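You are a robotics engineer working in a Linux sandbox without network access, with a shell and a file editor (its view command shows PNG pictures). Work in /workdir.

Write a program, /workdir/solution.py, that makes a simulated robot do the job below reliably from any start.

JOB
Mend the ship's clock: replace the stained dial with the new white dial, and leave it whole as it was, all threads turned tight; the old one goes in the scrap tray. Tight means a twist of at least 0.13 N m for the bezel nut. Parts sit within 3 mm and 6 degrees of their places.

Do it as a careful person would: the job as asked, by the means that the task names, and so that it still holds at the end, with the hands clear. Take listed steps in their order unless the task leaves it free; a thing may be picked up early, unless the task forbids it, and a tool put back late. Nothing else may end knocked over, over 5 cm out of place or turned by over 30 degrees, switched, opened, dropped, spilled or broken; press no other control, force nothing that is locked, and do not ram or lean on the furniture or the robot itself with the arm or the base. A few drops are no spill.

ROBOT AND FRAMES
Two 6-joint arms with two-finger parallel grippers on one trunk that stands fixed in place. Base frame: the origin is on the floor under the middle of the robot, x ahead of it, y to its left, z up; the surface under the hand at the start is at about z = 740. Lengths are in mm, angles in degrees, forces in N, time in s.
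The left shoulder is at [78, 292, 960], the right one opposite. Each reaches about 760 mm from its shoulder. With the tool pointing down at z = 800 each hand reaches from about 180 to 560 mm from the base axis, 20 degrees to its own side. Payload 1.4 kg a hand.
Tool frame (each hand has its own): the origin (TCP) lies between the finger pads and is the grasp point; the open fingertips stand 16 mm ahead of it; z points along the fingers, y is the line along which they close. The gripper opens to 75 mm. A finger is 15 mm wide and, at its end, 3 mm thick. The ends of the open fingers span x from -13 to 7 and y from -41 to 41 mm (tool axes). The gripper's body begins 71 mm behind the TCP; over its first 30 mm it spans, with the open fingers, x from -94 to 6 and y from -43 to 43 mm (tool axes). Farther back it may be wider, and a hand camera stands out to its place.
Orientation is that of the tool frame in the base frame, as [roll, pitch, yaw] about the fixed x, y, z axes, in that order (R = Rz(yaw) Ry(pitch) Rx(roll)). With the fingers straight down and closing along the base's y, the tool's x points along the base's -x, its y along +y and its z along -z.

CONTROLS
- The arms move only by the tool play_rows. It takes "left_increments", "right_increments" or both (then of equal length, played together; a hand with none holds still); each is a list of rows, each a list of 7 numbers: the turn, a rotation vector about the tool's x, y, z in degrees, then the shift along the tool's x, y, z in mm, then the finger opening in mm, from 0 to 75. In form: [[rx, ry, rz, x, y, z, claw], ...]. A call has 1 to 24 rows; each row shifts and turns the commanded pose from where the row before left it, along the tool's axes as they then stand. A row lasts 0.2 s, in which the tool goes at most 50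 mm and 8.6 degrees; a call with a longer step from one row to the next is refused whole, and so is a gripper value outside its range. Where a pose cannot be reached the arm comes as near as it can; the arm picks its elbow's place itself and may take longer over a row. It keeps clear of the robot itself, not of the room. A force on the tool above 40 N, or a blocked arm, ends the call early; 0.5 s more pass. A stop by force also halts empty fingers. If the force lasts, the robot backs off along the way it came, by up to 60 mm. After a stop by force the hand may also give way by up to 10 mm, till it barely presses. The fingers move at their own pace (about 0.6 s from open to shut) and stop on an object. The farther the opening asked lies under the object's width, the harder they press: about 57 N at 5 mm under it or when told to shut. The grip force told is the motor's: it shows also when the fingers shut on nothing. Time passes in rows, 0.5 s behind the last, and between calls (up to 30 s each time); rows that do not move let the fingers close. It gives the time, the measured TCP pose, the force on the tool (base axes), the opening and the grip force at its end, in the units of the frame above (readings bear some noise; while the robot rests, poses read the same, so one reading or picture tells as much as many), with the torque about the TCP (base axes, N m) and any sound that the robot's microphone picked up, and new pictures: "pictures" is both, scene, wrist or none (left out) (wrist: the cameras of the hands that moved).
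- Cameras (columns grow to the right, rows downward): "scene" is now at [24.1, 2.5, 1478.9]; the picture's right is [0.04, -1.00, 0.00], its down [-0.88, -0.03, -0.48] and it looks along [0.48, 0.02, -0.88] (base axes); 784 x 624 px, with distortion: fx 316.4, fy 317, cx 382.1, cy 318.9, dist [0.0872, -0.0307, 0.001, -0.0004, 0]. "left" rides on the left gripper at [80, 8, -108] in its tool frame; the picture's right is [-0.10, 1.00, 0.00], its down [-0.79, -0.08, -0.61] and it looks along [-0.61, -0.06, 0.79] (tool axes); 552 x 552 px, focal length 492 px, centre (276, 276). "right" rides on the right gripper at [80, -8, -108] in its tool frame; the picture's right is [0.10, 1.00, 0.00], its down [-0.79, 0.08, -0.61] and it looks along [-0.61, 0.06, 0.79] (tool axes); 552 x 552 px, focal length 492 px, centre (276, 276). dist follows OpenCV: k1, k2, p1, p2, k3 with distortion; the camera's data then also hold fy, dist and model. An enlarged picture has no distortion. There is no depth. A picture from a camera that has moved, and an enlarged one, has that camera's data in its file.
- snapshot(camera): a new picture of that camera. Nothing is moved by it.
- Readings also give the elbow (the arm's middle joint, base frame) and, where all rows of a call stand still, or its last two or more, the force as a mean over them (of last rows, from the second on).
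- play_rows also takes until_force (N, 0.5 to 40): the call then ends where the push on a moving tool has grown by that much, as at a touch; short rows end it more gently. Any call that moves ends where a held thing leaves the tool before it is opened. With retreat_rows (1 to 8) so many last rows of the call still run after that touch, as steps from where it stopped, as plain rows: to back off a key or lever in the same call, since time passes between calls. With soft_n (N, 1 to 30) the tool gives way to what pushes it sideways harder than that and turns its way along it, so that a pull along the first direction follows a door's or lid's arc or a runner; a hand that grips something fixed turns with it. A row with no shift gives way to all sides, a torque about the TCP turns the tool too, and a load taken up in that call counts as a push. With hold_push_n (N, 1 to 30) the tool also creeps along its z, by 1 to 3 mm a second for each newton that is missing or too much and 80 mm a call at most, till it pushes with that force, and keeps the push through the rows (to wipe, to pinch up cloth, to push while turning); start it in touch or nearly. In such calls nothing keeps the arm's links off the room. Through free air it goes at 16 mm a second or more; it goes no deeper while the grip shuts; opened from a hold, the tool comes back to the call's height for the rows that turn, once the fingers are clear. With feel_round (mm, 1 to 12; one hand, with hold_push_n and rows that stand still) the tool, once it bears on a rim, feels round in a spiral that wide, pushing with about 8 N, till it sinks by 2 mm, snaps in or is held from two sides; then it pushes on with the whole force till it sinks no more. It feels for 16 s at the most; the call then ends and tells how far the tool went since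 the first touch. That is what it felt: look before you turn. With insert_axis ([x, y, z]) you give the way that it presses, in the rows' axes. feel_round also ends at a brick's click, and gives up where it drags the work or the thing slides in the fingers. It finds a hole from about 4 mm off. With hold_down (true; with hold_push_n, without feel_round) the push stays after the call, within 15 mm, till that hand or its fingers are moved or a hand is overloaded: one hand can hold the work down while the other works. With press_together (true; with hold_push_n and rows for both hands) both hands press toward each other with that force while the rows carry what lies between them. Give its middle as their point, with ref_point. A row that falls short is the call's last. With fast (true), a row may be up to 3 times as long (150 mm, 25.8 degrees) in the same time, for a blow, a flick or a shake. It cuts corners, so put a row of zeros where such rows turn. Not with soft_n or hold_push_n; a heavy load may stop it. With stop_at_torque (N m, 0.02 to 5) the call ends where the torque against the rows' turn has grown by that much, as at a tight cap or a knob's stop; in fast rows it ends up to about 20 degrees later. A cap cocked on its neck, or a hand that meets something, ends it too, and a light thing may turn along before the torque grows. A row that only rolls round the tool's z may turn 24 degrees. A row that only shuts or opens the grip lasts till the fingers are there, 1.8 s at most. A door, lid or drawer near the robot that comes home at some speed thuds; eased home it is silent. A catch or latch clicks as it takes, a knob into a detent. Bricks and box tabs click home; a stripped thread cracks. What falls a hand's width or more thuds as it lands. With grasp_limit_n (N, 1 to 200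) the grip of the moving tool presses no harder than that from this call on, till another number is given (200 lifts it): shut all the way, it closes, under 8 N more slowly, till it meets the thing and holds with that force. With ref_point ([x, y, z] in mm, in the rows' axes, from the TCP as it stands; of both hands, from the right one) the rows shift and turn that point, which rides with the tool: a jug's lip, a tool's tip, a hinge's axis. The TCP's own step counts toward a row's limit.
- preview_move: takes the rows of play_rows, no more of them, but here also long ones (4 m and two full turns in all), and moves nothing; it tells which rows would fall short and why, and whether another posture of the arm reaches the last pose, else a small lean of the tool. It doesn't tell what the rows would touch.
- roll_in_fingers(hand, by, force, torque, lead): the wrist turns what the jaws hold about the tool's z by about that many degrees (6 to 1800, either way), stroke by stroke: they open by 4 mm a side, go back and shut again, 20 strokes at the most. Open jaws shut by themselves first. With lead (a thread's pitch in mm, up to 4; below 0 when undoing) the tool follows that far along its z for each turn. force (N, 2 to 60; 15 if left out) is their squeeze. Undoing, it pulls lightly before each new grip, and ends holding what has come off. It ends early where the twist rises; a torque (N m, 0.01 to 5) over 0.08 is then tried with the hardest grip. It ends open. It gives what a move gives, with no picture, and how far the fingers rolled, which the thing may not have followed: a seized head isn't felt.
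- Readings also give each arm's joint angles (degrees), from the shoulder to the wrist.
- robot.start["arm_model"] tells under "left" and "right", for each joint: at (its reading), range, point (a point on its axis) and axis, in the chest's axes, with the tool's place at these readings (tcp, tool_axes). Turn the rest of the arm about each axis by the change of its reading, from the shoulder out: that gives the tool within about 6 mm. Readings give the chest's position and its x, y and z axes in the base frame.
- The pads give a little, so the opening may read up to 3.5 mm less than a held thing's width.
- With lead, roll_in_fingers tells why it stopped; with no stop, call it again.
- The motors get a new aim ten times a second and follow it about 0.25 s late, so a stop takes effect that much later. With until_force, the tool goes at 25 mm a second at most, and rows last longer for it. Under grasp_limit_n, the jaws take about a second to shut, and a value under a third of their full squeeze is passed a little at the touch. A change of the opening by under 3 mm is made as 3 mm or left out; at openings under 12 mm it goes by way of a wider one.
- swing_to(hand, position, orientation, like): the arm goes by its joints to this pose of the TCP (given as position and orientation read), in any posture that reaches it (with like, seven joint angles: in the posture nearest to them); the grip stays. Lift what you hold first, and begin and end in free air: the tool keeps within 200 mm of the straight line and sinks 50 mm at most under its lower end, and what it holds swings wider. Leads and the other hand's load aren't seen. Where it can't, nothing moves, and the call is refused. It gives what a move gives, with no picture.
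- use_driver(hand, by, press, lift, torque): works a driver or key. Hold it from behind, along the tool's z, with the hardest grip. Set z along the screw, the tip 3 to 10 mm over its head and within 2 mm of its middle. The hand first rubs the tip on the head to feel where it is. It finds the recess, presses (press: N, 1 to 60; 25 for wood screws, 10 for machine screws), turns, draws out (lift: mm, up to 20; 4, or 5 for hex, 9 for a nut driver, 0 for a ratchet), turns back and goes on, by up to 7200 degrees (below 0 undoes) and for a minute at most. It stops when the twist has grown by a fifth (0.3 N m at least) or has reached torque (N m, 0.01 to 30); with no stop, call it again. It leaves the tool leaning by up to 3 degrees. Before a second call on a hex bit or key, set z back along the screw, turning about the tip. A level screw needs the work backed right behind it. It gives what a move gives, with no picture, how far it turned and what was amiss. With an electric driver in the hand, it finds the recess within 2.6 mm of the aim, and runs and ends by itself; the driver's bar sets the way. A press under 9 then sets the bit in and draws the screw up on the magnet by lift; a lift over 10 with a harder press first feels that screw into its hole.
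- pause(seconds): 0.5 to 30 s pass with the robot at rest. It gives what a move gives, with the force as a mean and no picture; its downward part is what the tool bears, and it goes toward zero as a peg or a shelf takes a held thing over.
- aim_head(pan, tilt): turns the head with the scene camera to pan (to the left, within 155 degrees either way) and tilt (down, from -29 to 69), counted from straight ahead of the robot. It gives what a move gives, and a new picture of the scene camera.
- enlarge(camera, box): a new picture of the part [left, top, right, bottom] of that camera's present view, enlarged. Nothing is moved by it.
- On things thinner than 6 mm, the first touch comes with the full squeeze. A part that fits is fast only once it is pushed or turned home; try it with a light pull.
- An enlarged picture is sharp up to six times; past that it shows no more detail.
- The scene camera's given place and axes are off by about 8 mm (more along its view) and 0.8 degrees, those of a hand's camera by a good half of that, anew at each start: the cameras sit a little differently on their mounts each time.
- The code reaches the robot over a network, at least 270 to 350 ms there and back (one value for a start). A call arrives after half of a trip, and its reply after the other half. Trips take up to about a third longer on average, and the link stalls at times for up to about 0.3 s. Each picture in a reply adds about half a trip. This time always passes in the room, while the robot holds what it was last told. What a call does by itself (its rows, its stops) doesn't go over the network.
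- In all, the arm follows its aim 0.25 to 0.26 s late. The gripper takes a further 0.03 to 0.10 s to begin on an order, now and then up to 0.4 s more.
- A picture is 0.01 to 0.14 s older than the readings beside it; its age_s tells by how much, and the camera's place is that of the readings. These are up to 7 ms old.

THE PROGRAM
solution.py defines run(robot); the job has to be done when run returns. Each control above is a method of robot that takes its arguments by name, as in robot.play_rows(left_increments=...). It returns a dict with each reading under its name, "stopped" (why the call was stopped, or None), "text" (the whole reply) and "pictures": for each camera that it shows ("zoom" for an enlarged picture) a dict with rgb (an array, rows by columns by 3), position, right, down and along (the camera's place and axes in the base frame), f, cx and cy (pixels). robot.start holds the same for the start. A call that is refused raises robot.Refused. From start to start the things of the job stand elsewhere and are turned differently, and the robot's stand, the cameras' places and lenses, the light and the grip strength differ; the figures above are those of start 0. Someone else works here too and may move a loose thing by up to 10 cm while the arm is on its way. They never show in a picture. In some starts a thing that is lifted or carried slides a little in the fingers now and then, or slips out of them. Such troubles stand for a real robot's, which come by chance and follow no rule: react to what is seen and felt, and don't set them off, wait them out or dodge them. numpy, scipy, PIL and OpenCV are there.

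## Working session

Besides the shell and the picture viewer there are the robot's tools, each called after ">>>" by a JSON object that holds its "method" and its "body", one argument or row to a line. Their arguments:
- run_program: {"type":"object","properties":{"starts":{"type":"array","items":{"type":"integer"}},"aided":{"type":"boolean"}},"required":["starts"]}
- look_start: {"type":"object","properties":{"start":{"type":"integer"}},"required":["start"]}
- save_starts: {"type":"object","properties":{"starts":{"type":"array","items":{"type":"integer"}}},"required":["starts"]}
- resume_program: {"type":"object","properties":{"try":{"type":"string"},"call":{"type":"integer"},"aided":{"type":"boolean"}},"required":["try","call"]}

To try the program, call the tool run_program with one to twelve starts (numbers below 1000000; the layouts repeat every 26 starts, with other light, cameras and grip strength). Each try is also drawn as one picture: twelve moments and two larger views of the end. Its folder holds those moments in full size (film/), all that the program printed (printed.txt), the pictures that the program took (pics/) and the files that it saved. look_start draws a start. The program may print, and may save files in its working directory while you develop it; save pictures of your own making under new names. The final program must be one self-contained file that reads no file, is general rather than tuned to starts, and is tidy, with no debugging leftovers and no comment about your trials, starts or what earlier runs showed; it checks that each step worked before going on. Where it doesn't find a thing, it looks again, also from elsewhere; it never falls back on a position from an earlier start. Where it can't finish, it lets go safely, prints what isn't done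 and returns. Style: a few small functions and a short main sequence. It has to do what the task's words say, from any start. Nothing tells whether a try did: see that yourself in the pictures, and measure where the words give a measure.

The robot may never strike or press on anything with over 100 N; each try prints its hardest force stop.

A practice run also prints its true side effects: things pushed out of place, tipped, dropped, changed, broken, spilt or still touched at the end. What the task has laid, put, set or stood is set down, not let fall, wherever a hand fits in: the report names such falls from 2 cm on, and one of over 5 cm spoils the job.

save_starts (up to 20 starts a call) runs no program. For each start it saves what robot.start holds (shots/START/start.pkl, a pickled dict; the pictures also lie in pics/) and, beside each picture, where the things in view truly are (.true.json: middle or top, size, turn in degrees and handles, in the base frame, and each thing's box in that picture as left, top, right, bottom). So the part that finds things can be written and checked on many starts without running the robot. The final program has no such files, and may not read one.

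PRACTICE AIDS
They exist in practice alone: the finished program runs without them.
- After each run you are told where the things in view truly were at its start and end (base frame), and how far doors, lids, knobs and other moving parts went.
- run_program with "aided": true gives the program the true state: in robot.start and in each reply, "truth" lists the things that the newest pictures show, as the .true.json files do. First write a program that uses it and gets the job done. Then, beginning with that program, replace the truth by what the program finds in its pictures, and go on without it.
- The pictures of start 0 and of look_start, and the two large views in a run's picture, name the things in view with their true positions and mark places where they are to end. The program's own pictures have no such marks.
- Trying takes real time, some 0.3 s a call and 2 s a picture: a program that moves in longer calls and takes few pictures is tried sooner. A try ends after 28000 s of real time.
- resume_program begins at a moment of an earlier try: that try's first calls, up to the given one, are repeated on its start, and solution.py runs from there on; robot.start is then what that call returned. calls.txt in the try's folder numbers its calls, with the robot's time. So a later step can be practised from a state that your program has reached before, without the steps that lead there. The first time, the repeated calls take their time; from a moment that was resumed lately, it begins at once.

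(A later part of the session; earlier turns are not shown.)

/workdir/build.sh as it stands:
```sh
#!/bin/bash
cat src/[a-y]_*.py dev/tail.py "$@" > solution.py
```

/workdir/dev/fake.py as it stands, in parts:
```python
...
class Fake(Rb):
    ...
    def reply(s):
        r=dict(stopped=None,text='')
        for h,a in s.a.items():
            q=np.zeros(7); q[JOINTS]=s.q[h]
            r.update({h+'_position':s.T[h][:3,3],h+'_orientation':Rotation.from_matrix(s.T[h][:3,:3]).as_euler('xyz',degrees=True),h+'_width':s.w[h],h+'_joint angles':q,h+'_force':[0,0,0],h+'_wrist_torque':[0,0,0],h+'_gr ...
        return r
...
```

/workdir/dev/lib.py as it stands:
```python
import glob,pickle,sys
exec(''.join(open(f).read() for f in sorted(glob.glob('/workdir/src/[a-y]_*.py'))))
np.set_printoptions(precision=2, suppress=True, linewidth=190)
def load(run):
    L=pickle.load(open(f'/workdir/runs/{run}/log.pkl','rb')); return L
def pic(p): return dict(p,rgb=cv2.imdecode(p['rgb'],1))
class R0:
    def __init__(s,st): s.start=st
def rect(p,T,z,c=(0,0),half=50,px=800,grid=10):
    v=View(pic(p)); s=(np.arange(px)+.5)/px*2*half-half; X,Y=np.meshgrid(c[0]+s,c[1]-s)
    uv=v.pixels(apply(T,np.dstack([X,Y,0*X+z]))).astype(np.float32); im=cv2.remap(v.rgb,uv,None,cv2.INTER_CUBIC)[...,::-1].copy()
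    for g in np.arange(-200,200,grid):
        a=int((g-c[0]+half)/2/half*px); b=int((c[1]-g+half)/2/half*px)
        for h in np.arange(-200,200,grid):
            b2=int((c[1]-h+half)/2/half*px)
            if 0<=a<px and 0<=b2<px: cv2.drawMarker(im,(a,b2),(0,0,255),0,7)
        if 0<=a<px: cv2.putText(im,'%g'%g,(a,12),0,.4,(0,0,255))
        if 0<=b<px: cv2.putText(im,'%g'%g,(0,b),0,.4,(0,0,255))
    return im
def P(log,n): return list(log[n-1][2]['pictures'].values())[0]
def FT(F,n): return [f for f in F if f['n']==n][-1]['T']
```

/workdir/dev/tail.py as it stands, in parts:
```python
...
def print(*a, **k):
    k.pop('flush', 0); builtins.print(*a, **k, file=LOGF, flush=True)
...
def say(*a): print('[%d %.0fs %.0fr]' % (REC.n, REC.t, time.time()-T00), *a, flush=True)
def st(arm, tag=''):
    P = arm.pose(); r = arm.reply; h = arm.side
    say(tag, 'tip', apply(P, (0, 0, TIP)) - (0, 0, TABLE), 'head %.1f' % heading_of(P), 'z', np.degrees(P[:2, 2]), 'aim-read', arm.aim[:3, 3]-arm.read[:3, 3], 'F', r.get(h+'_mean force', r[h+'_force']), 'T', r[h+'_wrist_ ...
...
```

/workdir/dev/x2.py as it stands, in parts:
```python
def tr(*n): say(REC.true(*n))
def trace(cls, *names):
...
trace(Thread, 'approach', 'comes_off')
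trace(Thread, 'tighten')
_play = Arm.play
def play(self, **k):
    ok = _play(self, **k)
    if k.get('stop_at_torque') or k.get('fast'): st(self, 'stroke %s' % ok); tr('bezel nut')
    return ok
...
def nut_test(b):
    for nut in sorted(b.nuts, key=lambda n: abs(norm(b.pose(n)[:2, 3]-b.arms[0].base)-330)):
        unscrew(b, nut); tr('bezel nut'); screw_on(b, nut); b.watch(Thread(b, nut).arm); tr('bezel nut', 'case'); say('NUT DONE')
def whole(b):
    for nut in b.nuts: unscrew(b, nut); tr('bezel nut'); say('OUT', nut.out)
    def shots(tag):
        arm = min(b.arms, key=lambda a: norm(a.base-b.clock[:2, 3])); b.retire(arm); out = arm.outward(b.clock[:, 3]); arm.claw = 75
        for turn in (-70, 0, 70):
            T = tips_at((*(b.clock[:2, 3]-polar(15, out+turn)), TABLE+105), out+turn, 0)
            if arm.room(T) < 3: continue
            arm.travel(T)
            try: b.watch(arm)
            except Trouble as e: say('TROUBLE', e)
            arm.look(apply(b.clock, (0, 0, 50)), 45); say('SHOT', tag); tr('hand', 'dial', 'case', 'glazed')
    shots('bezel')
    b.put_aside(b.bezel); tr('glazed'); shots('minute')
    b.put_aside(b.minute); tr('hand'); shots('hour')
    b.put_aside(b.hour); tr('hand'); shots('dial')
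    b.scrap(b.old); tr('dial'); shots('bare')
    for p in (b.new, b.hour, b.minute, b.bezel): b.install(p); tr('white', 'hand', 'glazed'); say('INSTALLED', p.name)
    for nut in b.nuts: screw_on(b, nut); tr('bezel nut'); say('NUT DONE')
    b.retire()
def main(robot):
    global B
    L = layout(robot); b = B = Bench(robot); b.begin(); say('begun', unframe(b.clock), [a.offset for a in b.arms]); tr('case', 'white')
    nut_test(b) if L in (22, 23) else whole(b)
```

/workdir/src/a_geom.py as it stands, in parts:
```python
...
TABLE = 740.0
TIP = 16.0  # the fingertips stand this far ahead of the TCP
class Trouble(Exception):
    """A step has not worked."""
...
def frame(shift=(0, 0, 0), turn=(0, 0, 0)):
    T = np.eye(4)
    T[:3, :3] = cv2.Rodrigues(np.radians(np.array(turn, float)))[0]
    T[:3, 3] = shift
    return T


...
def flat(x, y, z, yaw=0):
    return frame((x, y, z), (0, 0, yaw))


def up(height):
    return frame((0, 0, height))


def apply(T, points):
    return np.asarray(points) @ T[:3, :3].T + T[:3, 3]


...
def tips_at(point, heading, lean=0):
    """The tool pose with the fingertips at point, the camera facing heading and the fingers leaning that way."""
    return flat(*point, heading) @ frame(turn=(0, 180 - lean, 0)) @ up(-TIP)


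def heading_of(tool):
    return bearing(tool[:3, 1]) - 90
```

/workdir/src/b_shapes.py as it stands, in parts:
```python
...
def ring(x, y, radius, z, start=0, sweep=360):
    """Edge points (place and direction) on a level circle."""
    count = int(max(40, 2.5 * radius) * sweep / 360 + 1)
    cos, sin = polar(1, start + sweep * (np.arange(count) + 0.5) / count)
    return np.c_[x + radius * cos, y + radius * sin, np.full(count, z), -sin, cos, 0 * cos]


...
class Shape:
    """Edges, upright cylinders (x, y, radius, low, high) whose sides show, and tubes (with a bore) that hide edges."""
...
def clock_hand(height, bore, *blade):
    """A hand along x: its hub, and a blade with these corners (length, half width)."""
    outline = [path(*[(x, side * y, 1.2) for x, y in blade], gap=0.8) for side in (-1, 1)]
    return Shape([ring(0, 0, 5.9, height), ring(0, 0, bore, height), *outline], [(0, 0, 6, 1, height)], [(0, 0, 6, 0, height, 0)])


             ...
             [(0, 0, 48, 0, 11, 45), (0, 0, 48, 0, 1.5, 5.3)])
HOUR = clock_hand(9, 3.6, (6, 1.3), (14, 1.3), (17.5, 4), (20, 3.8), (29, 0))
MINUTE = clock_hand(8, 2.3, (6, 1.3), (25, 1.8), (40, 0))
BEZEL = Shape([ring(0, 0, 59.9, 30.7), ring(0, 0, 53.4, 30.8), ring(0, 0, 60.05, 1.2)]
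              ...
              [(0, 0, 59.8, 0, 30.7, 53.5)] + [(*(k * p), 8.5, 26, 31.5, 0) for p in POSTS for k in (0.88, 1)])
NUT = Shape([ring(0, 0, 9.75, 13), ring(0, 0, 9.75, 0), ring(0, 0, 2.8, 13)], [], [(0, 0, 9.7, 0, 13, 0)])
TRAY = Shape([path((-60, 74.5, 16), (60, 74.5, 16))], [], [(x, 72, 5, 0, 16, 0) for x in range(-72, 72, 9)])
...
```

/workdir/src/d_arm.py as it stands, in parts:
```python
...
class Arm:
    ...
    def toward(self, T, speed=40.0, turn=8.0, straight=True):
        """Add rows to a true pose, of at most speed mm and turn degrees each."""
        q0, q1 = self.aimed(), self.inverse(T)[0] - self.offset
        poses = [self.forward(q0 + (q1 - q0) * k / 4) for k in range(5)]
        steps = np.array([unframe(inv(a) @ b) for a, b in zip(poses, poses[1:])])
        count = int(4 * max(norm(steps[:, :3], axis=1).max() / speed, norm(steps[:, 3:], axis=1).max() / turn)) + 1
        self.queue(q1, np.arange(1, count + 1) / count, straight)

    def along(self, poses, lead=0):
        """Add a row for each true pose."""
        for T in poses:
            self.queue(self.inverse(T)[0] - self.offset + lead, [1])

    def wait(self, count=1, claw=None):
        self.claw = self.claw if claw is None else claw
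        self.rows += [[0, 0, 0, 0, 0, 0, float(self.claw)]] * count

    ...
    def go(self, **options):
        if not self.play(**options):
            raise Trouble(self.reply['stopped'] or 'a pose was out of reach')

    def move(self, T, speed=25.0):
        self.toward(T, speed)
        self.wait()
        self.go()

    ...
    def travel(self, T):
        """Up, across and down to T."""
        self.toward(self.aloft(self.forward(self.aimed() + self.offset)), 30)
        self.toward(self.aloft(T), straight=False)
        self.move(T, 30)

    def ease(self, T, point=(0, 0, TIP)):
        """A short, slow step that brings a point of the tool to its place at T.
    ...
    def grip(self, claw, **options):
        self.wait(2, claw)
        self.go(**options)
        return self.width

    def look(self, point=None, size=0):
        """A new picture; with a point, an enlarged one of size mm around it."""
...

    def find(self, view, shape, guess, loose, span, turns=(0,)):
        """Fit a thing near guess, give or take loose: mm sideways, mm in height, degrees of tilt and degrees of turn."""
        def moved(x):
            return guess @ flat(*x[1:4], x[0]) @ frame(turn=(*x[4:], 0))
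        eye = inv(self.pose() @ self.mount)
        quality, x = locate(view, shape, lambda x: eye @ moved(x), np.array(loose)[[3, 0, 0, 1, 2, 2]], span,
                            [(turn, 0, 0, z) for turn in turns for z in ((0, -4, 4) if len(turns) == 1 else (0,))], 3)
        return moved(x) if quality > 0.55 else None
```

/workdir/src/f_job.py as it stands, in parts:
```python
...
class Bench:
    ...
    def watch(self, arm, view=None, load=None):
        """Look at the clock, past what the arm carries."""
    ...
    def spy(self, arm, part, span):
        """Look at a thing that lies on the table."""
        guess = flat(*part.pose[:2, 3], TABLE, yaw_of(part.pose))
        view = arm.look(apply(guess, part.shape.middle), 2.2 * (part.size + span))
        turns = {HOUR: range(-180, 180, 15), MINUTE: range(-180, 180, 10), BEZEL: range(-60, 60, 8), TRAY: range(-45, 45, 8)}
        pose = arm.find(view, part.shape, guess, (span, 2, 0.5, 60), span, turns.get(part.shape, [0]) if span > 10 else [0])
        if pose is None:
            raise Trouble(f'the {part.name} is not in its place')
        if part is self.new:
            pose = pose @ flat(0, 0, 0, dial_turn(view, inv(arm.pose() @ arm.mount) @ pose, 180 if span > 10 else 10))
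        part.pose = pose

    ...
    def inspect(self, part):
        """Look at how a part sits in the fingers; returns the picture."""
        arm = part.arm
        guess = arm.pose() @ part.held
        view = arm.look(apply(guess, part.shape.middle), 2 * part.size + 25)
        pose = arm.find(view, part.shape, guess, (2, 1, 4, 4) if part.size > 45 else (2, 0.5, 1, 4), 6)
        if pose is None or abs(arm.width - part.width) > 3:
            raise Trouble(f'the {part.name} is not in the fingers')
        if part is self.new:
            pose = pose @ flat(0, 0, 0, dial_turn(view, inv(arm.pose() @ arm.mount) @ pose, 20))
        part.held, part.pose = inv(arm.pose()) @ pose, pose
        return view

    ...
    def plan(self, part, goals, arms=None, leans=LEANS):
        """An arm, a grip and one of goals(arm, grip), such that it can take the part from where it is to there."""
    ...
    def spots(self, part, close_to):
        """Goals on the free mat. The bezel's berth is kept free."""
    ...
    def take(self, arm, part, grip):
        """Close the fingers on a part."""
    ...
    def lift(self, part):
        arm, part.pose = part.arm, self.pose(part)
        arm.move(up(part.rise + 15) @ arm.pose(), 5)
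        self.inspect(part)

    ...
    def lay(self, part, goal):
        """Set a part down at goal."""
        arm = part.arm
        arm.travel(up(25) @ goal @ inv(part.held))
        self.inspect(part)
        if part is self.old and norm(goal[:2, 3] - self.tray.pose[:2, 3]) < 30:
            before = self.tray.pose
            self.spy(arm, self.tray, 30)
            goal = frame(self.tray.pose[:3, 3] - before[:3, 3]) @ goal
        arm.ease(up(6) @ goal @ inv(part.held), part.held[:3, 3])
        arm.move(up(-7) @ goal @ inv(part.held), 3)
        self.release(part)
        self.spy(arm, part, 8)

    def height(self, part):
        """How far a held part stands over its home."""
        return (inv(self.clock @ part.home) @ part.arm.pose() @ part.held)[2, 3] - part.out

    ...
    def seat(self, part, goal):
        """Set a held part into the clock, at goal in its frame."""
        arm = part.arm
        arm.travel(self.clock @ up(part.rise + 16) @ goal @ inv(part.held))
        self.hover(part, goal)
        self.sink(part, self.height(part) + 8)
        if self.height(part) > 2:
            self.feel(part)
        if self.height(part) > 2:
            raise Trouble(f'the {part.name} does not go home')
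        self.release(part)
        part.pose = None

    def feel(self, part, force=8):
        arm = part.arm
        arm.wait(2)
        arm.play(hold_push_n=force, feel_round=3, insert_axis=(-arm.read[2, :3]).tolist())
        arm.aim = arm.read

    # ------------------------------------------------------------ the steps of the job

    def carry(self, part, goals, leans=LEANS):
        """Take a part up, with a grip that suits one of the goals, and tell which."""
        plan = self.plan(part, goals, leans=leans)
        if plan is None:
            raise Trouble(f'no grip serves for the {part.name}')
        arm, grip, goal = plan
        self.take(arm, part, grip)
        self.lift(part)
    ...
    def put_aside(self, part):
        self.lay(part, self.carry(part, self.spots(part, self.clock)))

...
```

View /workdir/tmp/a.png

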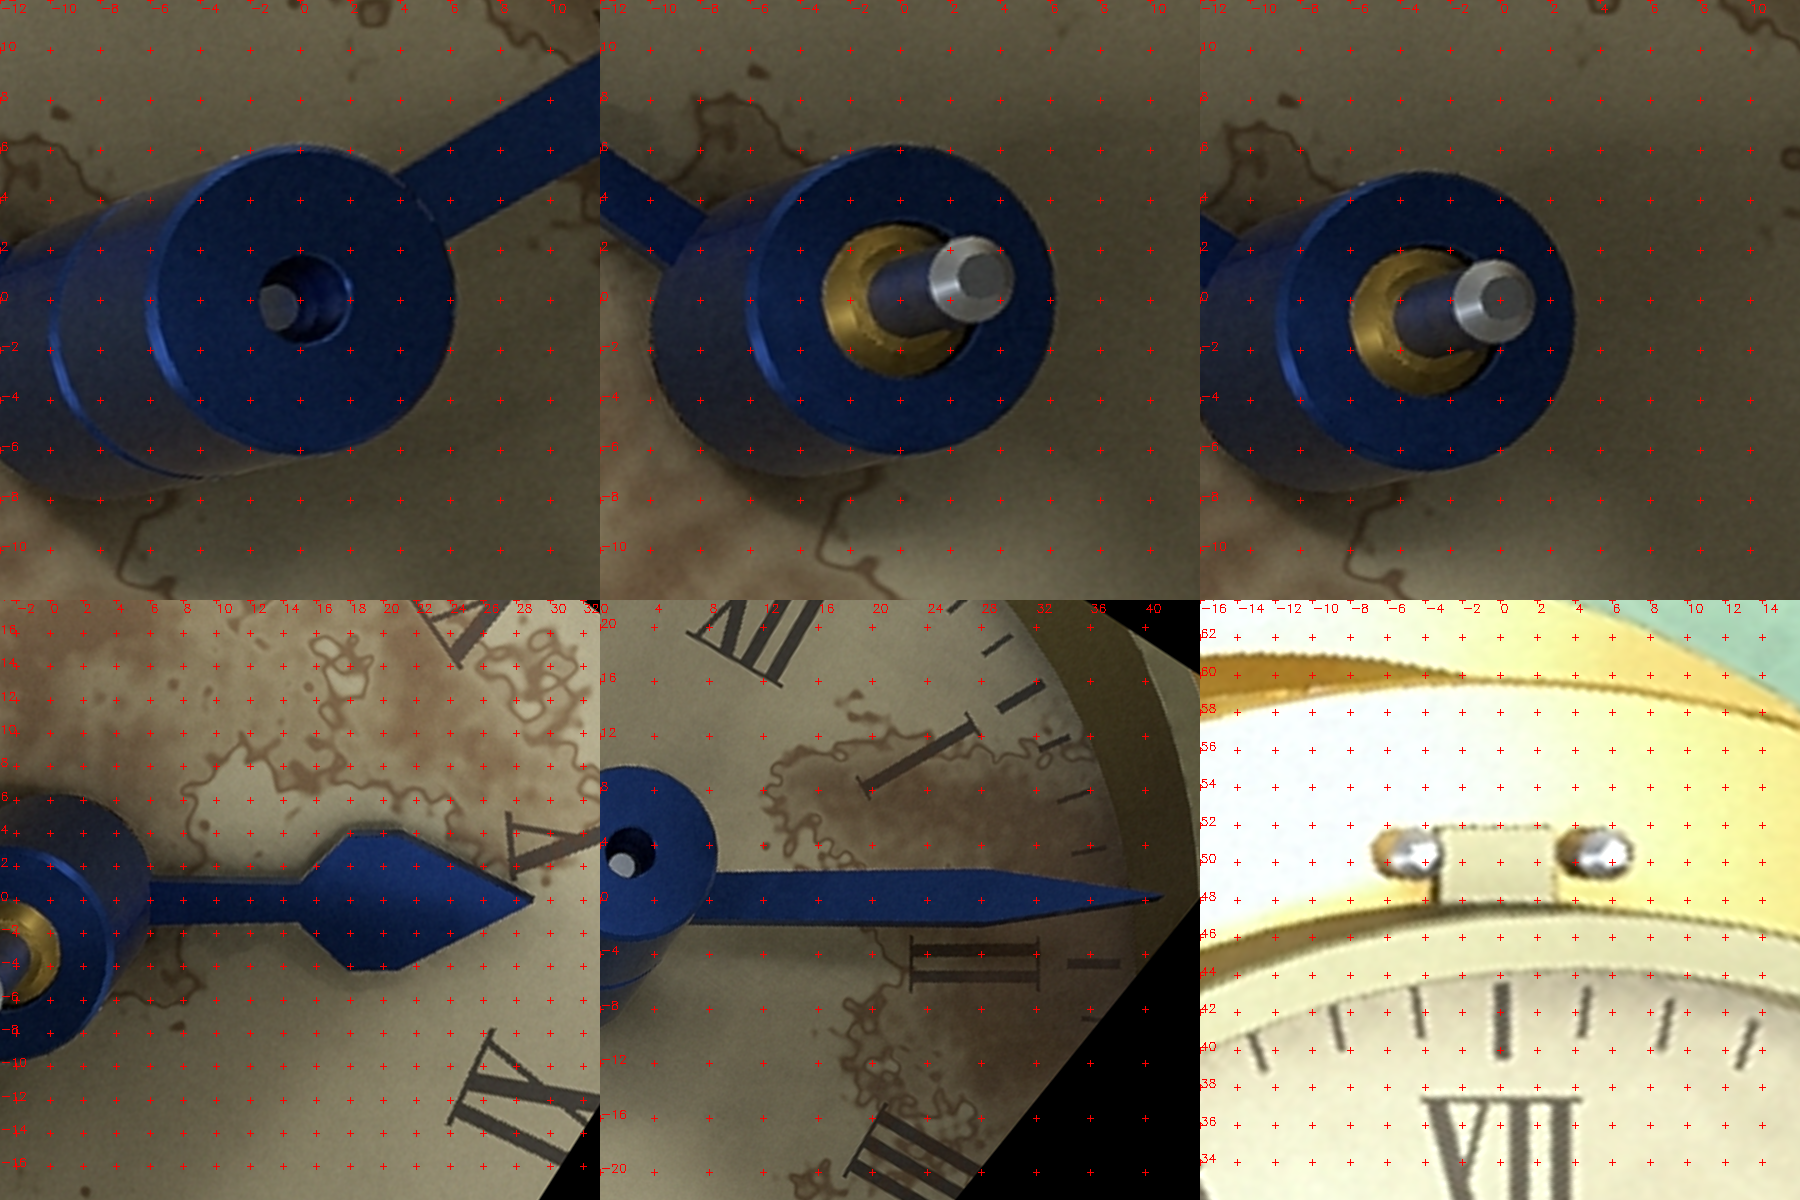

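```bash
cd /workdir && python - <<'E'
s=open('src/b_shapes.py').read()
s=s.replace("NUT = Shape([ring(0, 0, 9.75, 13), ring(0, 0, 9.75, 0), ring(0, 0, 2.8, 13)], [], [(0, 0, 9.7, 0, 13, 0)])","NUT = Shape([ring(0, 0, 9.8, 13), ring(0, 0, 9.8, 4), ring(0, 0, 2.75, 13)], [], [(0, 0, 9.75, 4, 13, 0)])")
s=s.replace("HOUR = clock_hand(9, 3.6, (6, 1.3), (14, 1.3), (17.5, 4), (20, 3.8), (29, 0))","HOUR = clock_hand(9, 3.1, (6, 1.3), (15, 1.2), (17.8, 4.1), (21, 4.1), (29, 0))")
s=s.replace("MINUTE = clock_hand(8, 2.3, (6, 1.3), (25, 1.8), (40, 0))","MINUTE = clock_hand(8, 1.75, (6, 1.5), (28, 1.9), (40, 0.2))")
s=s.replace("Shape([ring(0, 0, 5.9, height), ring(0, 0, bore, height), *outline], [(0, 0, 6, 1, height)], [(0, 0, 6, 0, height, 0)])","Shape([ring(0, 0, 6, height - 0.2), ring(0, 0, 6.05, 0.2), ring(0, 0, bore, height), *outline],\n                 [(0, 0, 6.05, 1, height)], [(0, 0, 6, 0, height, 0)])")
open('src/b_shapes.py','w').write(s)
s=open('src/d_arm.py').read()
s=s.replace("""    def find(self, view, shape, guess, loose, span, turns=(0,)):""","""    def find(self, view, shape, guess, loose, span, turns=(0,), heights=(0,)):""")
s=s.replace("""for z in ((0, -4, 4) if len(turns) == 1 else (0,))], 3)""","""for z in heights], 4)""")
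open('src/d_arm.py','w').write(s)
s=open('src/f_job.py').read()
s=s.replace("""        pose = arm.find(view, part.shape, guess, (span, 2, 0.5, 60), span, turns.get(part.shape, [0]) if span > 10 else [0])
""","""        turns = turns.get(part.shape, [0]) if span > 10 else [0]
        pose = arm.find(view, part.shape, guess, (span, 6, 1, 60), span, turns, (-5, 0, 5, 10) if len(turns) == 1 else (-3, 4))
""")
s=s.replace("""        arm.ease(up(6) @ goal @ inv(part.held), part.held[:3, 3])
        arm.move(up(-7) @ goal @ inv(part.held), 3)
""","""        arm.toward(up(12) @ goal @ inv(part.held), 8)
        arm.move(up(-10) @ goal @ inv(part.held), 3)
""").replace("arm.travel(up(25) @ goal @ inv(part.held))","arm.travel(up(30) @ goal @ inv(part.held))")
s=s.replace("(2, 1, 4, 4) if part.size > 45 else (2, 0.5, 1, 4), 6)","(2, 1, 4, 4) if part.size > 45 else (2, 1, 1, 4), 6, heights=(0, -3, 3))")
s=s.replace("""        arm, part.pose = part.arm, self.pose(part)
        arm.move(up(part.rise + 15) @ arm.pose(), 5)
""","""        arm, part.pose, start = part.arm, self.pose(part), part.arm.pose()
        arm.move(up(part.rise + 15) @ start, 5)
        if arm.pose()[2, 3] - start[2, 3] < part.rise + 2:
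            raise Trouble(f'the {part.name} does not come up')
""")
s=s.replace("""        if self.height(part) > 2:
            raise Trouble(f'the {part.name} does not go home')""","""        if part in (self.hour, self.minute):
            self.press(part)
        if self.height(part) > 2:
            raise Trouble(f'the {part.name} does not go home')""")
s=s.replace("""    # ------------------------------------------------------------ the steps of the job
""","""    def press(self, part):
        arm = part.arm
        arm.wait(12)
        arm.play(hold_push_n=28)
        arm.aim = arm.read

    # ------------------------------------------------------------ the steps of the job
""")
open('src/f_job.py','w').write(s)
s=open('dev/x2.py').read()
s=s.replace("trace(Thread, 'tighten')\n","""trace(Thread, 'tighten'); trace(Bench, 'press')
def popped(arm): return 'pop' in arm.reply['text']
def off_test(b, part):
    goals = b.spots(part, b.clock); arm, grip, goal = b.plan(part, goals); b.take(arm, part, grip); P0 = arm.pose(); done = False
    for z in range(6, 25, 3):
        arm.along([up(z) @ P0]); arm.wait(); arm.go(); st(arm, 'PULL %s %d h=%.1f' % (part.name, z, b.height(part)))
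        if popped(arm) or b.height(part) > 4: done = True; break
    if not done:
        about = lambda a: flat(*b.clock[:2, 3], z, a) @ inv(flat(*b.clock[:2, 3], 0)) @ P0
        arm.along(about(a) for a in (6, 12, 6, 0, -6, -12, -6, 0)); arm.wait(); arm.go(); st(arm, 'TWIST h=%.1f' % b.height(part)); tr('hand', 'case')
        done = popped(arm) or b.height(part) > 4
    if not done and part is b.hour:
        arm.along(up(z) @ P0 for z in (16, 8, 0, 0)); arm.go(); arm.grip(part.opening); part.arm = None; b.watch(arm)
        H = heading_of(arm.pose())
        def tool(lean, z):  # the front corner of the fingertips stays in place
            return flat(*b.clock[:2, 3], TABLE + 45.5 + z, H) @ frame((-10, 0, 0)) @ inv(flat(0, 0, 0, 0)) @ frame((20, 0, 0)) @ frame(turn=(0, 180 - lean, 0)) @ frame((7, 0, -TIP))
        def tool(lean, z):
            return flat(*b.clock[:2, 3], TABLE + 45.5 + z, H) @ frame((-9, 0, 0)) @ frame(turn=(0, 180 - lean, 0)) @ frame((-7, 0, -TIP))
        st(arm, 'before'); say(apply(tool(0, 0), (0, 0, TIP)) - b.clock[:3, 3])
        arm.ease(tool(0, 3)); arm.along(tool(0, z) for z in (0, -3, -6, -6)); arm.go(); arm.grip(0); st(arm, 'LEVER grip'); arm.look(apply(b.clock, (0, 0, 50)), 45)
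        for lean in range(4, 25, 4):
            arm.along([tool(lean, -6)]); arm.wait(); arm.go(); st(arm, 'LEVER %d' % lean); tr('hand', 'case')
            if popped(arm): break
        arm.look(apply(b.clock, (0, 0, 50)), 45); arm.grip(part.opening); arm.move(up(20) @ arm.pose(), 8); tr('hand', 'case')
        b.take(arm, part, grip)
    b.lift(part); b.lay(part, goal)
""")
s=s.replace("b.put_aside(b.minute)","off_test(b, b.minute)").replace("b.put_aside(b.hour)","off_test(b, b.hour)").replace("    shots('bezel')\n","").replace("; shots('minute')","").replace("; shots('hour')","")
a=s.index("        def tool(lean, z):  # the front"); b=s.index("        def tool(lean, z):\n")
s=s[:a]+s[b:]
s=s.replace("nut_test(b) if L in (22, 23) else whole(b)","whole(b)")
open('dev/x2.py','w').write(s)
E
cat > tmp/r1.py <<'E'
exec(open('dev/lib.py').read())
for lean in (0,20):
    T=tips_at((0,0,0),0,lean); print(lean,apply(T,[(7,0,16),(-4.4,0,16),(80,0,-108),(-94,0,-71)]))
E
python tmp/r1.py; sed -n '/^def off_test/,/^_play/p' dev/x2.py | head -30 | tail -14; grep -n "stroke" runs/017_start22/log.txt | sed -n '12,40p' | cut -c1-200; grep -n "tighten\|NUT DONE\|hover\|sink\|feel" runs/017_start2[23]/log.txt | cut -c1-250
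```

```text
0 [[ -7.    0.    0. ]
 [  4.4   0.    0. ]
 [-80.    0.  124. ]
 [ 94.    0.   87. ]]
20 [[  -6.58    0.     -2.39]
 [   4.13    0.      1.5 ]
 [-117.59    0.     89.16]
 [  58.58    0.    113.9 ]]
    if not done and part is b.hour:
        arm.along(up(z) @ P0 for z in (16, 8, 0, 0)); arm.go(); arm.grip(part.opening); part.arm = None; b.watch(arm)
        H = heading_of(arm.pose())
        def tool(lean, z):
            return flat(*b.clock[:2, 3], TABLE + 45.5 + z, H) @ frame((-9, 0, 0)) @ frame(turn=(0, 180 - lean, 0)) @ frame((-7, 0, -TIP))
        st(arm, 'before'); say(apply(tool(0, 0), (0, 0, TIP)) - b.clock[:3, 3])
        arm.ease(tool(0, 3)); arm.along(tool(0, z) for z in (0, -3, -6, -6)); arm.go(); arm.grip(0); st(arm, 'LEVER grip'); arm.look(apply(b.clock, (0, 0, 50)), 45)
        for lean in range(4, 25, 4):
            arm.along([tool(lean, -6)]); arm.wait(); arm.go(); st(arm, 'LEVER %d' % lean); tr('hand', 'case')
            if popped(arm): break
        arm.look(apply(b.clock, (0, 0, 50)), 45); arm.grip(part.opening); arm.move(up(20) @ arm.pose(), 8); tr('hand', 'case')
        b.take(arm, part, grip)
    b.lift(part); b.lay(part, goal)
_play = Arm.play
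63:[70 169s 605r] stroke True tip [308.43  32.4   85.97] head 65.0 z [0.02 0.04] aim-read [0.91 2.02 0.55] F [3.7, -3.5, -0.2] T [-0.01, 0.02, -0.06] w 30.4 0.1
66:[72 176s 636r] stroke True tip [307.6   31.65  85.22] head 64.9 z [-0.26 -0.01] aim-read [0.44 1.65 0.75] F [-2.4, 1.0, -0.4] T [0.03, 0.02, -0.06] w 29.8 0.1
68:[73 183s 663r] stroke True tip [309.21  31.58  85.18] head 65.0 z [ 0.02 -0.13] aim-read [-1.26  1.55  0.35] F [3.2, -4.9, 0.1] T [0.09, -0.01, -0.04] w 30.0 0.1
70:[74 191s 712r] stroke True tip [308.54  32.47  84.62] head 64.8 z [-0.27  0.23] aim-read [0.44 1.75 0.35] F [0.9, -1.2, 0.9] T [-0.05, 0.05, -0.08] w 30.0 0.1
72:[75 199s 753r] stroke True tip [309.74  31.7   83.58] head 65.1 z [-0.08  0.12] aim-read [-0.96  2.25  0.95] F [-0.9, 0.6, 1.0] T [-0.01, 0.0, -0.08] w 29.8 0.1
75:[77 206s 795r] stroke True tip [309.19  31.96  83.77] head 64.8 z [-0.23  0.03] aim-read [-0.59  1.76  0.22] F [0.8, -1.1, -0.4] T [-0.04, -0.01, -0.09] w 29.5 0.1
77:[78 213s 840r] stroke True tip [309.73  31.23  83.69] head 64.9 z [-0.18 -0.12] aim-read [-0.99  2.56 -0.18] F [4.4, -4.9, -0.5] T [0.08, 0.01, -0.07] w 29.5 0.1
79:[79 220s 882r] stroke True tip [309.32  31.32  83.05] head 64.6 z [-0.36 -0.01] aim-read [-0.69  2.46 -0.08] F [1.9, -1.2, 0.2] T [0.01, 0.05, -0.1] w 29.7 0.1
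81:[80 226s 919r] stroke True tip [309.95  31.15  81.22] head 64.9 z [-0.09 -0.15] aim-read [-1.59  2.26  1.32] F [4.4, -3.8, -0.8] T [0.07, 0.02, -0.07] w 29.8 0.0
85:[82 231s 956r] stroke False tip [308.35  34.21  81.64] head -135.4 z [-0.86  0.01] aim-read [0. 0. 0.] F [-0.4, 2.2, 0.1] T [0.07, 0.05, -0.08] w 18.4 28.9
87:[83 234s 968r] stroke True tip [308.89  33.02  81.56] head 65.8 z [-0.11  0.02] aim-read [-0.94  0.07  0.48] F [3.6, -3.4, -1.0] T [0.05, -0.04, -0.05] w 30.3 0.1
90:[85 237s 989r] stroke False tip [308.03  33.33  81.2 ] head 61.1 z [-0.1  0.2] aim-read [0. 0. 0.] F [0.8, -1.7, 0.4] T [-0.05, -0.13, -0.02] w 18.8 51.3
92:[86 241s 1000r] stroke True tip [307.94  34.28  80.94] head 65.3 z [-0.08  0.15] aim-read [ 0.26 -0.93  1.08] F [0.2, -0.2, -1.2] T [0.01, -0.04, -0.02] w 29.8 0.1
101:[96 264s 1082r] stroke True tip [392.79 125.24  81.41] head -138.9 z [-0.21  0.08] aim-read [ 0.69 -1.15  1.03] F [3.2, -2.6, 0.1] T [0.02, 0.0, 0.07] w 30.4 0.1
104:[98 270s 1116r] stroke True tip [392.06 124.73  82.44] head -139.2 z [-0.19  0.16] aim-read [ 1.46 -0.59  0.49] F [4.3, -2.4, -0.7] T [0.01, 0.06, 0.06] w 30.3 0.0
106:[99 276s 1148r] stroke True tip [392.55 123.93  83.64] head -139.2 z [-0.2   0.02] aim-read [ 0.17 -1.29 -0.21] F [4.6, -1.3, -1.2] T [0.06, 0.02, 0.1] w 30.3 0.0
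108:[100 282s 1177r] stroke True tip [392.48 124.25  83.76] head -139.4 z [-0.06  0.02] aim-read [ 0.27 -1.59  0.19] F [4.4, -3.0, -0.5] T [0.02, 0.02, 0.06] w 29.7 0.1
110:[101 288s 1207r] stroke True tip [391.71 124.51  84.22] head -139.1 z [-0.2   0.01] aim-read [ 1.37 -1.19  0.19] F [2.5, -1.6, -0.4] T [0.05, 0.05, 0.05] w 29.8 0.2
113:[103 294s 1235r] stroke True tip [392.3  125.31  84.64] head -138.9 z [-0.03  0.08] aim-read [ 1.12 -1.17  0.31] F [4.6, -4.7, 0.0] T [0.02, 0.04, 0.08] w 29.8 0.1
115:[104 300s 1261r] stroke True tip [391.3  125.17  84.83] head -139.1 z [-0.04 -0.05] aim-read [ 2.12 -1.07  0.61] F [3.4, -2.9, -0.4] T [0.02, 0.01, 0.07] w 30.4 0.0
117:[105 306s 1288r] stroke True tip [391.86 124.51  85.71] head -139.2 z [-0.18 -0.04] aim-read [ 1.22 -0.97  0.21] F [3.5, -2.4, 0.1] T [0.02, 0.05, 0.07] w 30.1 0.0
119:[106 312s 1314r] stroke True tip [390.97 125.2   85.79] head -138.8 z [-0.17  0.07] aim-read [ 2.42 -1.07  0.61] F [-1.0, -0.1, 0.5] T [0.04, 0.01, 0.02] w 29.5 0.2
122:[108 319s 1342r] stroke True tip [390.93 123.95  86.95] head -139.2 z [-0.14 -0.08] aim-read [ 1.95 -0.71 -0.05] F [4.4, -3.6, 0.2] T [0.06, 0.04, 0.05] w 29.8 0.1
124:[109 322s 1365r] stroke True tip [391.26 123.81  85.93] head 84.5 z [ 0.18 -0.09] aim-read [ 1.22 -1.41  1.09] F [4.8, -2.0, -1.1] T [0.0, -0.07, -0.02] w 18.8 51.6
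runs/017_start22/log.txt:57:[60 145s 538r] hover bezel nut held[ 0.13 -0.12] h=9.7 tip [308.42  33.73  94.25] head -46.7 z [-0.18  0.39] aim-read [ 0.26  2.97 -3.74] F [0.2, -0.4, -0.4] T [0.02, 0.02, 0.04] w 18.1 51.3
runs/017_start22/log.txt:58:[61 147s 551r] sink bezel nut held[-0.04 -0.36] h=-1.1 tip [308.96  32.85  83.5 ] head -47.2 z [-0.18  0.14] aim-read [ -0.85   3.55 -10.6 ] F [1.42, -1.91, 6.5] T [-0.03, -0.01, -0.04] w 18.1 50.9
runs/017_start22/log.txt:94:[86 241s 1000r] tighten bezel nut tip [307.94  34.28  80.94] head 65.3 z [-0.08  0.15] aim-read [ 0.26 -0.93  1.08] F [0.2, -0.2, -1.2] T [0.01, -0.04, -0.02] w 29.8 0.1
runs/017_start22/log.txt:97:[88 243s 1008r] NUT DONE
runs/017_start22/log.txt:140:    unscrew(b, nut); tr('bezel nut'); screw_on(b, nut); b.watch(Thread(b, nut).arm); tr('bezel nut', 'case'); say('NUT DONE')
runs/017_start23/log.txt:57:[60 148s 524r] hover bezel nut held[0.01 0.15] h=8.7 tip [280.72  71.63  93.7 ] head -45.9 z [-0.31  0.22] aim-read [-0.18  0.81 -1.98] F [-0.1, 0.3, -0.4] T [0.02, -0.01, -0.03] w 18.0 59.9
runs/017_start23/log.txt:58:[61 150s 537r] sink bezel nut held[-0.22  0.13] h=-0.9 tip [281.39  70.16  84.15] head -46.0 z [-0.46  0.09] aim-read [-1.2   2.11 -9.1 ] F [0.97, -1.5, 7.07] T [0.14, -0.03, 0.01] w 18.0 59.8
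runs/017_start23/log.txt:94:[86 246s 1004r] tighten bezel nut tip [280.35  70.3   81.23] head 65.9 z [-0.22  0.19] aim-read [0.17 0.08 0.81] F [0.5, -0.9, -0.3] T [-0.01, 0.04, -0.04] w 29.7 0.0
runs/017_start23/log.txt:97:[88 248s 1011r] NUT DONE
runs/017_start23/log.txt:140:    unscrew(b, nut); tr('bezel nut'); screw_on(b, nut); b.watch(Thread(b, nut).arm); tr('bezel nut', 'case'); say('NUT DONE')
```

```bash
cd /workdir && ./build.sh dev/x0.py dev/x2.py && python -c "import ast;ast.parse(open('solution.py').read())"
```

```text
(no output)
```

>>> {"method": "run_program", "body": {
  "starts": [0,8,11,3,6,16],
  "aided": true
}}

```text
start 0: the program ran to its end; ended at 456 s after 180 calls; force stops 0; side effects: sc dial old is still touched; picture: runs/018_start0/film.png
truly, at the start (base frame, mm): clock case middle [380.0, 77.0, 783.0], turned -106.0 degrees; white dial middle [629.0, 258.0, 745.0], turned -102.0 degrees; glazed bezel middle [365.0, 81.0, 800.0], turned -106.0 degrees; hour hand middle [382.0, 86.0, 792.0], turned -106.0 degrees; minute hand middle [377.0, 63.0, 800.0], turned -106.0 degrees; bezel nut middle [391.0, 10.0, 822.0], turned -106.0 degrees; bezel nut middle [426.0, 128.0, 822.0], turned -106.0 degrees; bezel nut middle [306.0, 99.0, 822.0], turned -106.0 degrees; stained dial middle [376.0, 78.0, 789.0], turned -106.0 degrees; scrap tray top [480.0, -232.0, 744.0], turned -90.0 degrees; scrap tray middle [480.0, -232.0, 748.0], turned -90.0 degrees; steel clamp nut middle [280.0, 472.0, 747.0], turned -90.0 degrees; red lock knob middle [338.0, 472.0, 746.0], turned -90.0 degrees; rest saddle middle [417.0, 474.0, 759.0], turned -90.0 degrees; ship clock leaflet middle [719.0, -111.0, 873.0], turned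 -101.0 degrees; tailstock middle [508.0, 469.0, 780.0], turned -90.0 degrees
truly, at the end (base frame, mm): clock case middle [379.0, 78.0, 783.0], turned -107.0 degrees; white dial middle [629.0, 258.0, 745.0], turned -102.0 degrees; glazed bezel middle [458.0, 259.0, 756.0], turned -49.0 degrees; hour hand middle [287.0, -93.0, 744.0], turned 156.0 degrees; minute hand middle [334.0, 265.0, 744.0], turned -37.0 degrees; bezel nut middle [284.0, -3.0, 746.0], turned 54.0 degrees; bezel nut middle [316.0, 184.0, 746.0], turned 117.0 degrees; bezel nut middle [321.0, -29.0, 746.0], turned 56.0 degrees; stained dial middle [484.0, -221.0, 782.0], turned 153.0 degrees; scrap tray top [480.0, -232.0, 744.0], turned -90.0 degrees; scrap tray middle [480.0, -232.0, 748.0], turned -90.0 degrees; ship clock leaflet middle [719.0, -111.0, 873.0], turned -101.0 degrees; steel clamp nut middle [280.0, 472.0, 747.0], turned -90.0 degrees; red lock knob middle [338.0, 472.0, 746.0], turned -90.0 degrees; rest saddle middle [417.0, 474.0, 759.0], turned -90.0 degrees; tail runner middle [350.0, 582.0, 766.0], turned -90.0 degrees
, line 811, in lay
    self.spy(arm, self.tray, 30)
    ~~~~~~~~^^^^^^^^^^^^^^^^^^^^
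  File "solution.py", line 1118, in g
    r = f(self, *a, **k)
  File "solution.py", line 697, in spy
    raise Trouble(f'the {part.name} is not in its place')
<run_path>.Trouble: the scrap tray is not in its place

calls 180 sim 454.5 real 1470

start 8: the program ran to its end; ended at 337 s after 110 calls; force stops 0; side effects: sc bezel is still touched; picture: runs/018_start8/film.png
truly, at the start (base frame, mm): clock case middle [373.0, 98.0, 783.0], turned -56.0 degrees; white dial middle [345.0, 285.0, 745.0], turned 19.0 degrees; glazed bezel middle [360.0, 89.0, 800.0], turned -56.0 degrees; hour hand middle [368.0, 105.0, 792.0], turned -56.0 degrees; minute hand middle [382.0, 87.0, 800.0], turned -56.0 degrees; bezel nut middle [432.0, 63.0, 822.0], turned -56.0 degrees; bezel nut middle [364.0, 165.0, 822.0], turned -56.0 degrees; bezel nut middle [309.0, 55.0, 822.0], turned -56.0 degrees; stained dial middle [370.0, 96.0, 789.0], turned -56.0 degrees; scrap tray top [430.0, -182.0, 744.0], turned -90.0 degrees; scrap tray middle [430.0, -182.0, 748.0], turned -90.0 degrees; ship clock leaflet middle [655.0, 151.0, 873.0], turned -78.0 degrees; red lock knob middle [288.0, 522.0, 746.0], turned -90.0 degrees
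truly, at the end (base frame, mm): clock case middle [373.0, 97.0, 783.0], turned -56.0 degrees; white dial middle [345.0, 285.0, 745.0], turned 19.0 degrees; glazed bezel middle [360.0, 90.0, 813.0], turned -55.0 degrees; hour hand middle [368.0, 105.0, 792.0], turned -56.0 degrees; minute hand middle [382.0, 86.0, 800.0], turned -56.0 degrees; bezel nut middle [253.0, 67.0, 746.0], turned 58.0 degrees; bezel nut middle [475.0, 199.0, 746.0], turned 76.0 degrees; bezel nut middle [445.0, 235.0, 746.0], turned 151.0 degrees; stained dial middle [370.0, 95.0, 789.0], turned -56.0 degrees; scrap tray top [430.0, -182.0, 744.0], turned -90.0 degrees; ship clock leaflet middle [655.0, 151.0, 873.0], turned -78.0 degrees; scrap tray middle [430.0, -182.0, 748.0], turned -90.0 degrees; steel clamp nut middle [230.0, 522.0, 747.0], turned -90.0 degrees
^^^^^^^^^^^^^
  File "solution.py", line 874, in carry
    self.lift(part)
    ~~~~~~~~~^^^^^^
  File "solution.py", line 1118, in g
    r = f(self, *a, **k)
  File "solution.py", line 791, in lift
    raise Trouble(f'the {part.name} does not come up')
<run_path>.Trouble: the bezel does not come up

calls 110 sim 336.7 real 1086

start 11: the program ran to its end; ended at 548 s after 230 calls; force stops 0; side effects: sc dial is still touched; picture: runs/018_start11/film.png
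truly, at the start (base frame, mm): clock case middle [319.0, 55.0, 783.0], turned -63.0 degrees; white dial middle [438.0, 275.0, 745.0], turned -23.0 degrees; glazed bezel middle [305.0, 48.0, 800.0], turned -63.0 degrees; hour hand middle [315.0, 63.0, 792.0], turned -63.0 degrees; minute hand middle [327.0, 43.0, 800.0], turned -63.0 degrees; bezel nut middle [373.0, 14.0, 822.0], turned -63.0 degrees; bezel nut middle [318.0, 124.0, 822.0], turned -63.0 degrees; bezel nut middle [250.0, 21.0, 822.0], turned -63.0 degrees; stained dial middle [315.0, 54.0, 789.0], turned -63.0 degrees; scrap tray top [430.0, -182.0, 744.0], turned -90.0 degrees; scrap tray middle [430.0, -182.0, 748.0], turned -90.0 degrees; ship clock leaflet middle [703.0, 135.0, 873.0], turned -94.0 degrees
truly, at the end (base frame, mm): clock case middle [317.0, 56.0, 783.0], turned -76.0 degrees; white dial middle [315.0, 54.0, 793.0], turned -76.0 degrees; glazed bezel middle [294.0, 227.0, 756.0], turned -46.0 degrees; hour hand middle [241.0, -101.0, 744.0], turned -29.0 degrees; minute hand middle [521.0, 165.0, 744.0], turned -45.0 degrees; bezel nut middle [287.0, -67.0, 746.0], turned 99.0 degrees; bezel nut middle [238.0, -44.0, 746.0], turned 86.0 degrees; bezel nut middle [424.0, 148.0, 746.0], turned -132.0 degrees; stained dial middle [437.0, -182.0, 749.0], turned -122.0 degrees; scrap tray top [430.0, -182.0, 744.0], turned -90.0 degrees; scrap tray middle [430.0, -182.0, 748.0], turned -90.0 degrees; ship clock leaflet middle [703.0, 135.0, 873.0], turned -94.0 degrees; red lock knob middle [288.0, 522.0, 746.0], turned -90.0 degrees; rest saddle middle [367.0, 524.0, 759.0], turned -90.0 degrees
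                                   ~~~~~~~~~^^^
  File "solution.py", line 887, in install
    self.seat(part, part.home)
    ~~~~~~~~~^^^^^^^^^^^^^^^^^
  File "solution.py", line 849, in seat
    raise Trouble(f'the {part.name} does not go home')
<run_path>.Trouble: the white dial does not go home

calls 230 sim 547.8 real 1773

start 3: the program ran to its end; ended at 348 s after 112 calls; force stops 0; side effects: sc bezel is still touched; picture: runs/018_start3/film.png
truly, at the start (base frame, mm): clock case middle [390.0, 44.0, 783.0], turned -43.0 degrees; white dial middle [395.0, 244.0, 745.0], turned 92.0 degrees; glazed bezel middle [380.0, 33.0, 800.0], turned -43.0 degrees; hour hand middle [384.0, 50.0, 792.0], turned -43.0 degrees; minute hand middle [402.0, 36.0, 800.0], turned -43.0 degrees; bezel nut middle [456.0, 24.0, 822.0], turned -43.0 degrees; bezel nut middle [366.0, 108.0, 822.0], turned -43.0 degrees; bezel nut middle [338.0, -12.0, 822.0], turned -43.0 degrees; stained dial middle [388.0, 41.0, 789.0], turned -43.0 degrees; scrap tray top [530.0, -182.0, 744.0], turned -90.0 degrees; scrap tray middle [530.0, -182.0, 748.0], turned -90.0 degrees
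truly, at the end (base frame, mm): clock case middle [390.0, 44.0, 783.0], turned -43.0 degrees; white dial middle [395.0, 244.0, 745.0], turned 92.0 degrees; glazed bezel middle [380.0, 33.0, 815.0], turned -42.0 degrees; hour hand middle [384.0, 50.0, 792.0], turned -43.0 degrees; minute hand middle [402.0, 36.0, 800.0], turned -43.0 degrees; bezel nut middle [325.0, 139.0, 746.0], turned -26.0 degrees; bezel nut middle [318.0, -55.0, 746.0], turned 93.0 degrees; bezel nut middle [386.0, -74.0, 746.0], turned 90.0 degrees; stained dial middle [388.0, 41.0, 789.0], turned -43.0 degrees; scrap tray top [530.0, -182.0, 744.0], turned -90.0 degrees; scrap tray middle [530.0, -182.0, 748.0], turned -90.0 degrees; ship clock leaflet middle [763.0, 82.0, 873.0], turned -102.0 degrees; red lock knob middle [388.0, 522.0, 746.0], turned -90.0 degrees; steel clamp nut middle [330.0, 522.0, 747.0], turned -90.0 degrees
^^^^^^^^^^^^^
  File "solution.py", line 874, in carry
    self.lift(part)
    ~~~~~~~~~^^^^^^
  File "solution.py", line 1118, in g
    r = f(self, *a, **k)
  File "solution.py", line 791, in lift
    raise Trouble(f'the {part.name} does not come up')
<run_path>.Trouble: the bezel does not come up

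calls 112 sim 347.6 real 1134

start 6: the program ran to its end; ended at 611 s after 255 calls; force stops 0; side effects: sc hour is still touched; picture: runs/018_start6/film.png
truly, at the start (base frame, mm): clock case middle [273.0, 100.0, 783.0], turned -96.0 degrees; white dial middle [399.0, -74.0, 745.0], turned 17.0 degrees; glazed bezel middle [258.0, 102.0, 800.0], turned -96.0 degrees; hour hand middle [274.0, 109.0, 792.0], turned -96.0 degrees; minute hand middle [273.0, 86.0, 800.0], turned -96.0 degrees; bezel nut middle [296.0, 36.0, 822.0], turned -96.0 degrees; bezel nut middle [309.0, 158.0, 822.0], turned -96.0 degrees; bezel nut middle [197.0, 109.0, 822.0], turned -96.0 degrees; stained dial middle [269.0, 101.0, 789.0], turned -96.0 degrees; scrap tray top [430.0, -232.0, 744.0], turned -90.0 degrees; red lock knob middle [288.0, 472.0, 746.0], turned -90.0 degrees; rest saddle middle [366.0, 474.0, 759.0], turned -90.0 degrees; steel clamp nut middle [230.0, 472.0, 747.0], turned -90.0 degrees; scrap tray middle [430.0, -232.0, 748.0], turned -90.0 degrees; tailstock middle [458.0, 469.0, 780.0], turned -90.0 degrees; tail runner middle [300.0, 582.0, 766.0], turned -90.0 degrees
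truly, at the end (base frame, mm): clock case middle [272.0, 101.0, 783.0], turned -95.0 degrees; white dial middle [268.0, 104.0, 792.0], turned -95.0 degrees; glazed bezel middle [422.0, 259.0, 756.0], turned -49.0 degrees; hour hand middle [272.0, 104.0, 825.0], turned -95.0 degrees; minute hand middle [452.0, 104.0, 744.0], turned -57.0 degrees; bezel nut middle [255.0, -18.0, 746.0], turned 61.0 degrees; bezel nut middle [301.0, -10.0, 746.0], turned -19.0 degrees; bezel nut middle [384.0, 52.0, 746.0], turned -40.0 degrees; stained dial middle [433.0, -234.0, 749.0], turned -142.0 degrees; red lock knob middle [288.0, 472.0, 746.0], turned -90.0 degrees; steel clamp nut middle [230.0, 472.0, 747.0], turned -90.0 degrees; rest saddle middle [366.0, 474.0, 759.0], turned -90.0 degrees; tail runner middle [300.0, 582.0, 766.0], turned -90.0 degrees; tailstock middle [458.0, 469.0, 780.0], turned -90.0 degrees; black drill chuck middle [228.0, 687.0, 766.0], turned 10.0 degrees; scrap tray middle [430.0, -232.0, 748.0], turned -90.0 degrees
solution.py", line 1118, in g
    r = f(self, *a, **k)
  File "solution.py", line 827, in hover
    self.watch(arm, load=part)
    ~~~~~~~~~~^^^^^^^^^^^^^^^^
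  File "solution.py", line 686, in watch
    raise Trouble('the clock is not in its place')
<run_path>.Trouble: the clock is not in its place

calls 255 sim 610.0 real 1990

start 16: the program ran to its end; ended at 362 s after 122 calls; force stops 0; side effects: sc bezel is still touched; picture: runs/018_start16/film.png
truly, at the start (base frame, mm): clock case middle [494.0, 72.0, 783.0], turned -94.0 degrees; white dial middle [504.0, 300.0, 745.0], turned -66.0 degrees; glazed bezel middle [479.0, 73.0, 800.0], turned -94.0 degrees; minute hand middle [495.0, 57.0, 800.0], turned -94.0 degrees; bezel nut middle [520.0, 8.0, 822.0], turned -94.0 degrees; bezel nut middle [528.0, 131.0, 822.0], turned -94.0 degrees; bezel nut middle [418.0, 77.0, 822.0], turned -94.0 degrees; stained dial middle [490.0, 72.0, 789.0], turned -94.0 degrees; steel clamp nut middle [330.0, 522.0, 747.0], turned -90.0 degrees; red lock knob middle [388.0, 522.0, 746.0], turned -90.0 degrees; scrap tray middle [530.0, -182.0, 748.0], turned -90.0 degrees; rest saddle middle [467.0, 524.0, 759.0], turned -90.0 degrees; tailstock middle [558.0, 519.0, 780.0], turned -90.0 degrees
truly, at the end (base frame, mm): clock case middle [494.0, 71.0, 783.0], turned -94.0 degrees; white dial middle [504.0, 300.0, 745.0], turned -66.0 degrees; glazed bezel middle [478.0, 73.0, 812.0], turned -94.0 degrees; hour hand middle [494.0, 80.0, 792.0], turned -94.0 degrees; minute hand middle [495.0, 57.0, 800.0], turned -94.0 degrees; bezel nut middle [373.0, 42.0, 746.0], turned 2.0 degrees; bezel nut middle [380.0, -5.0, 746.0], turned 58.0 degrees; bezel nut middle [338.0, 81.0, 746.0], turned 34.0 degrees; stained dial middle [490.0, 72.0, 789.0], turned -94.0 degrees; scrap tray top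 [530.0, -182.0, 744.0], turned -90.0 degrees; scrap tray middle [530.0, -182.0, 748.0], turned -90.0 degrees; ship clock leaflet middle [805.0, 161.0, 873.0], turned -91.0 degrees; steel clamp nut middle [330.0, 522.0, 747.0], turned -90.0 degrees
^^^^^^^^^^^^^
  File "solution.py", line 874, in carry
    self.lift(part)
    ~~~~~~~~~^^^^^^
  File "solution.py", line 1118, in g
    r = f(self, *a, **k)
  File "solution.py", line 791, in lift
    raise Trouble(f'the {part.name} does not come up')
<run_path>.Trouble: the bezel does not come up

calls 122 sim 361.4 real 1257
```

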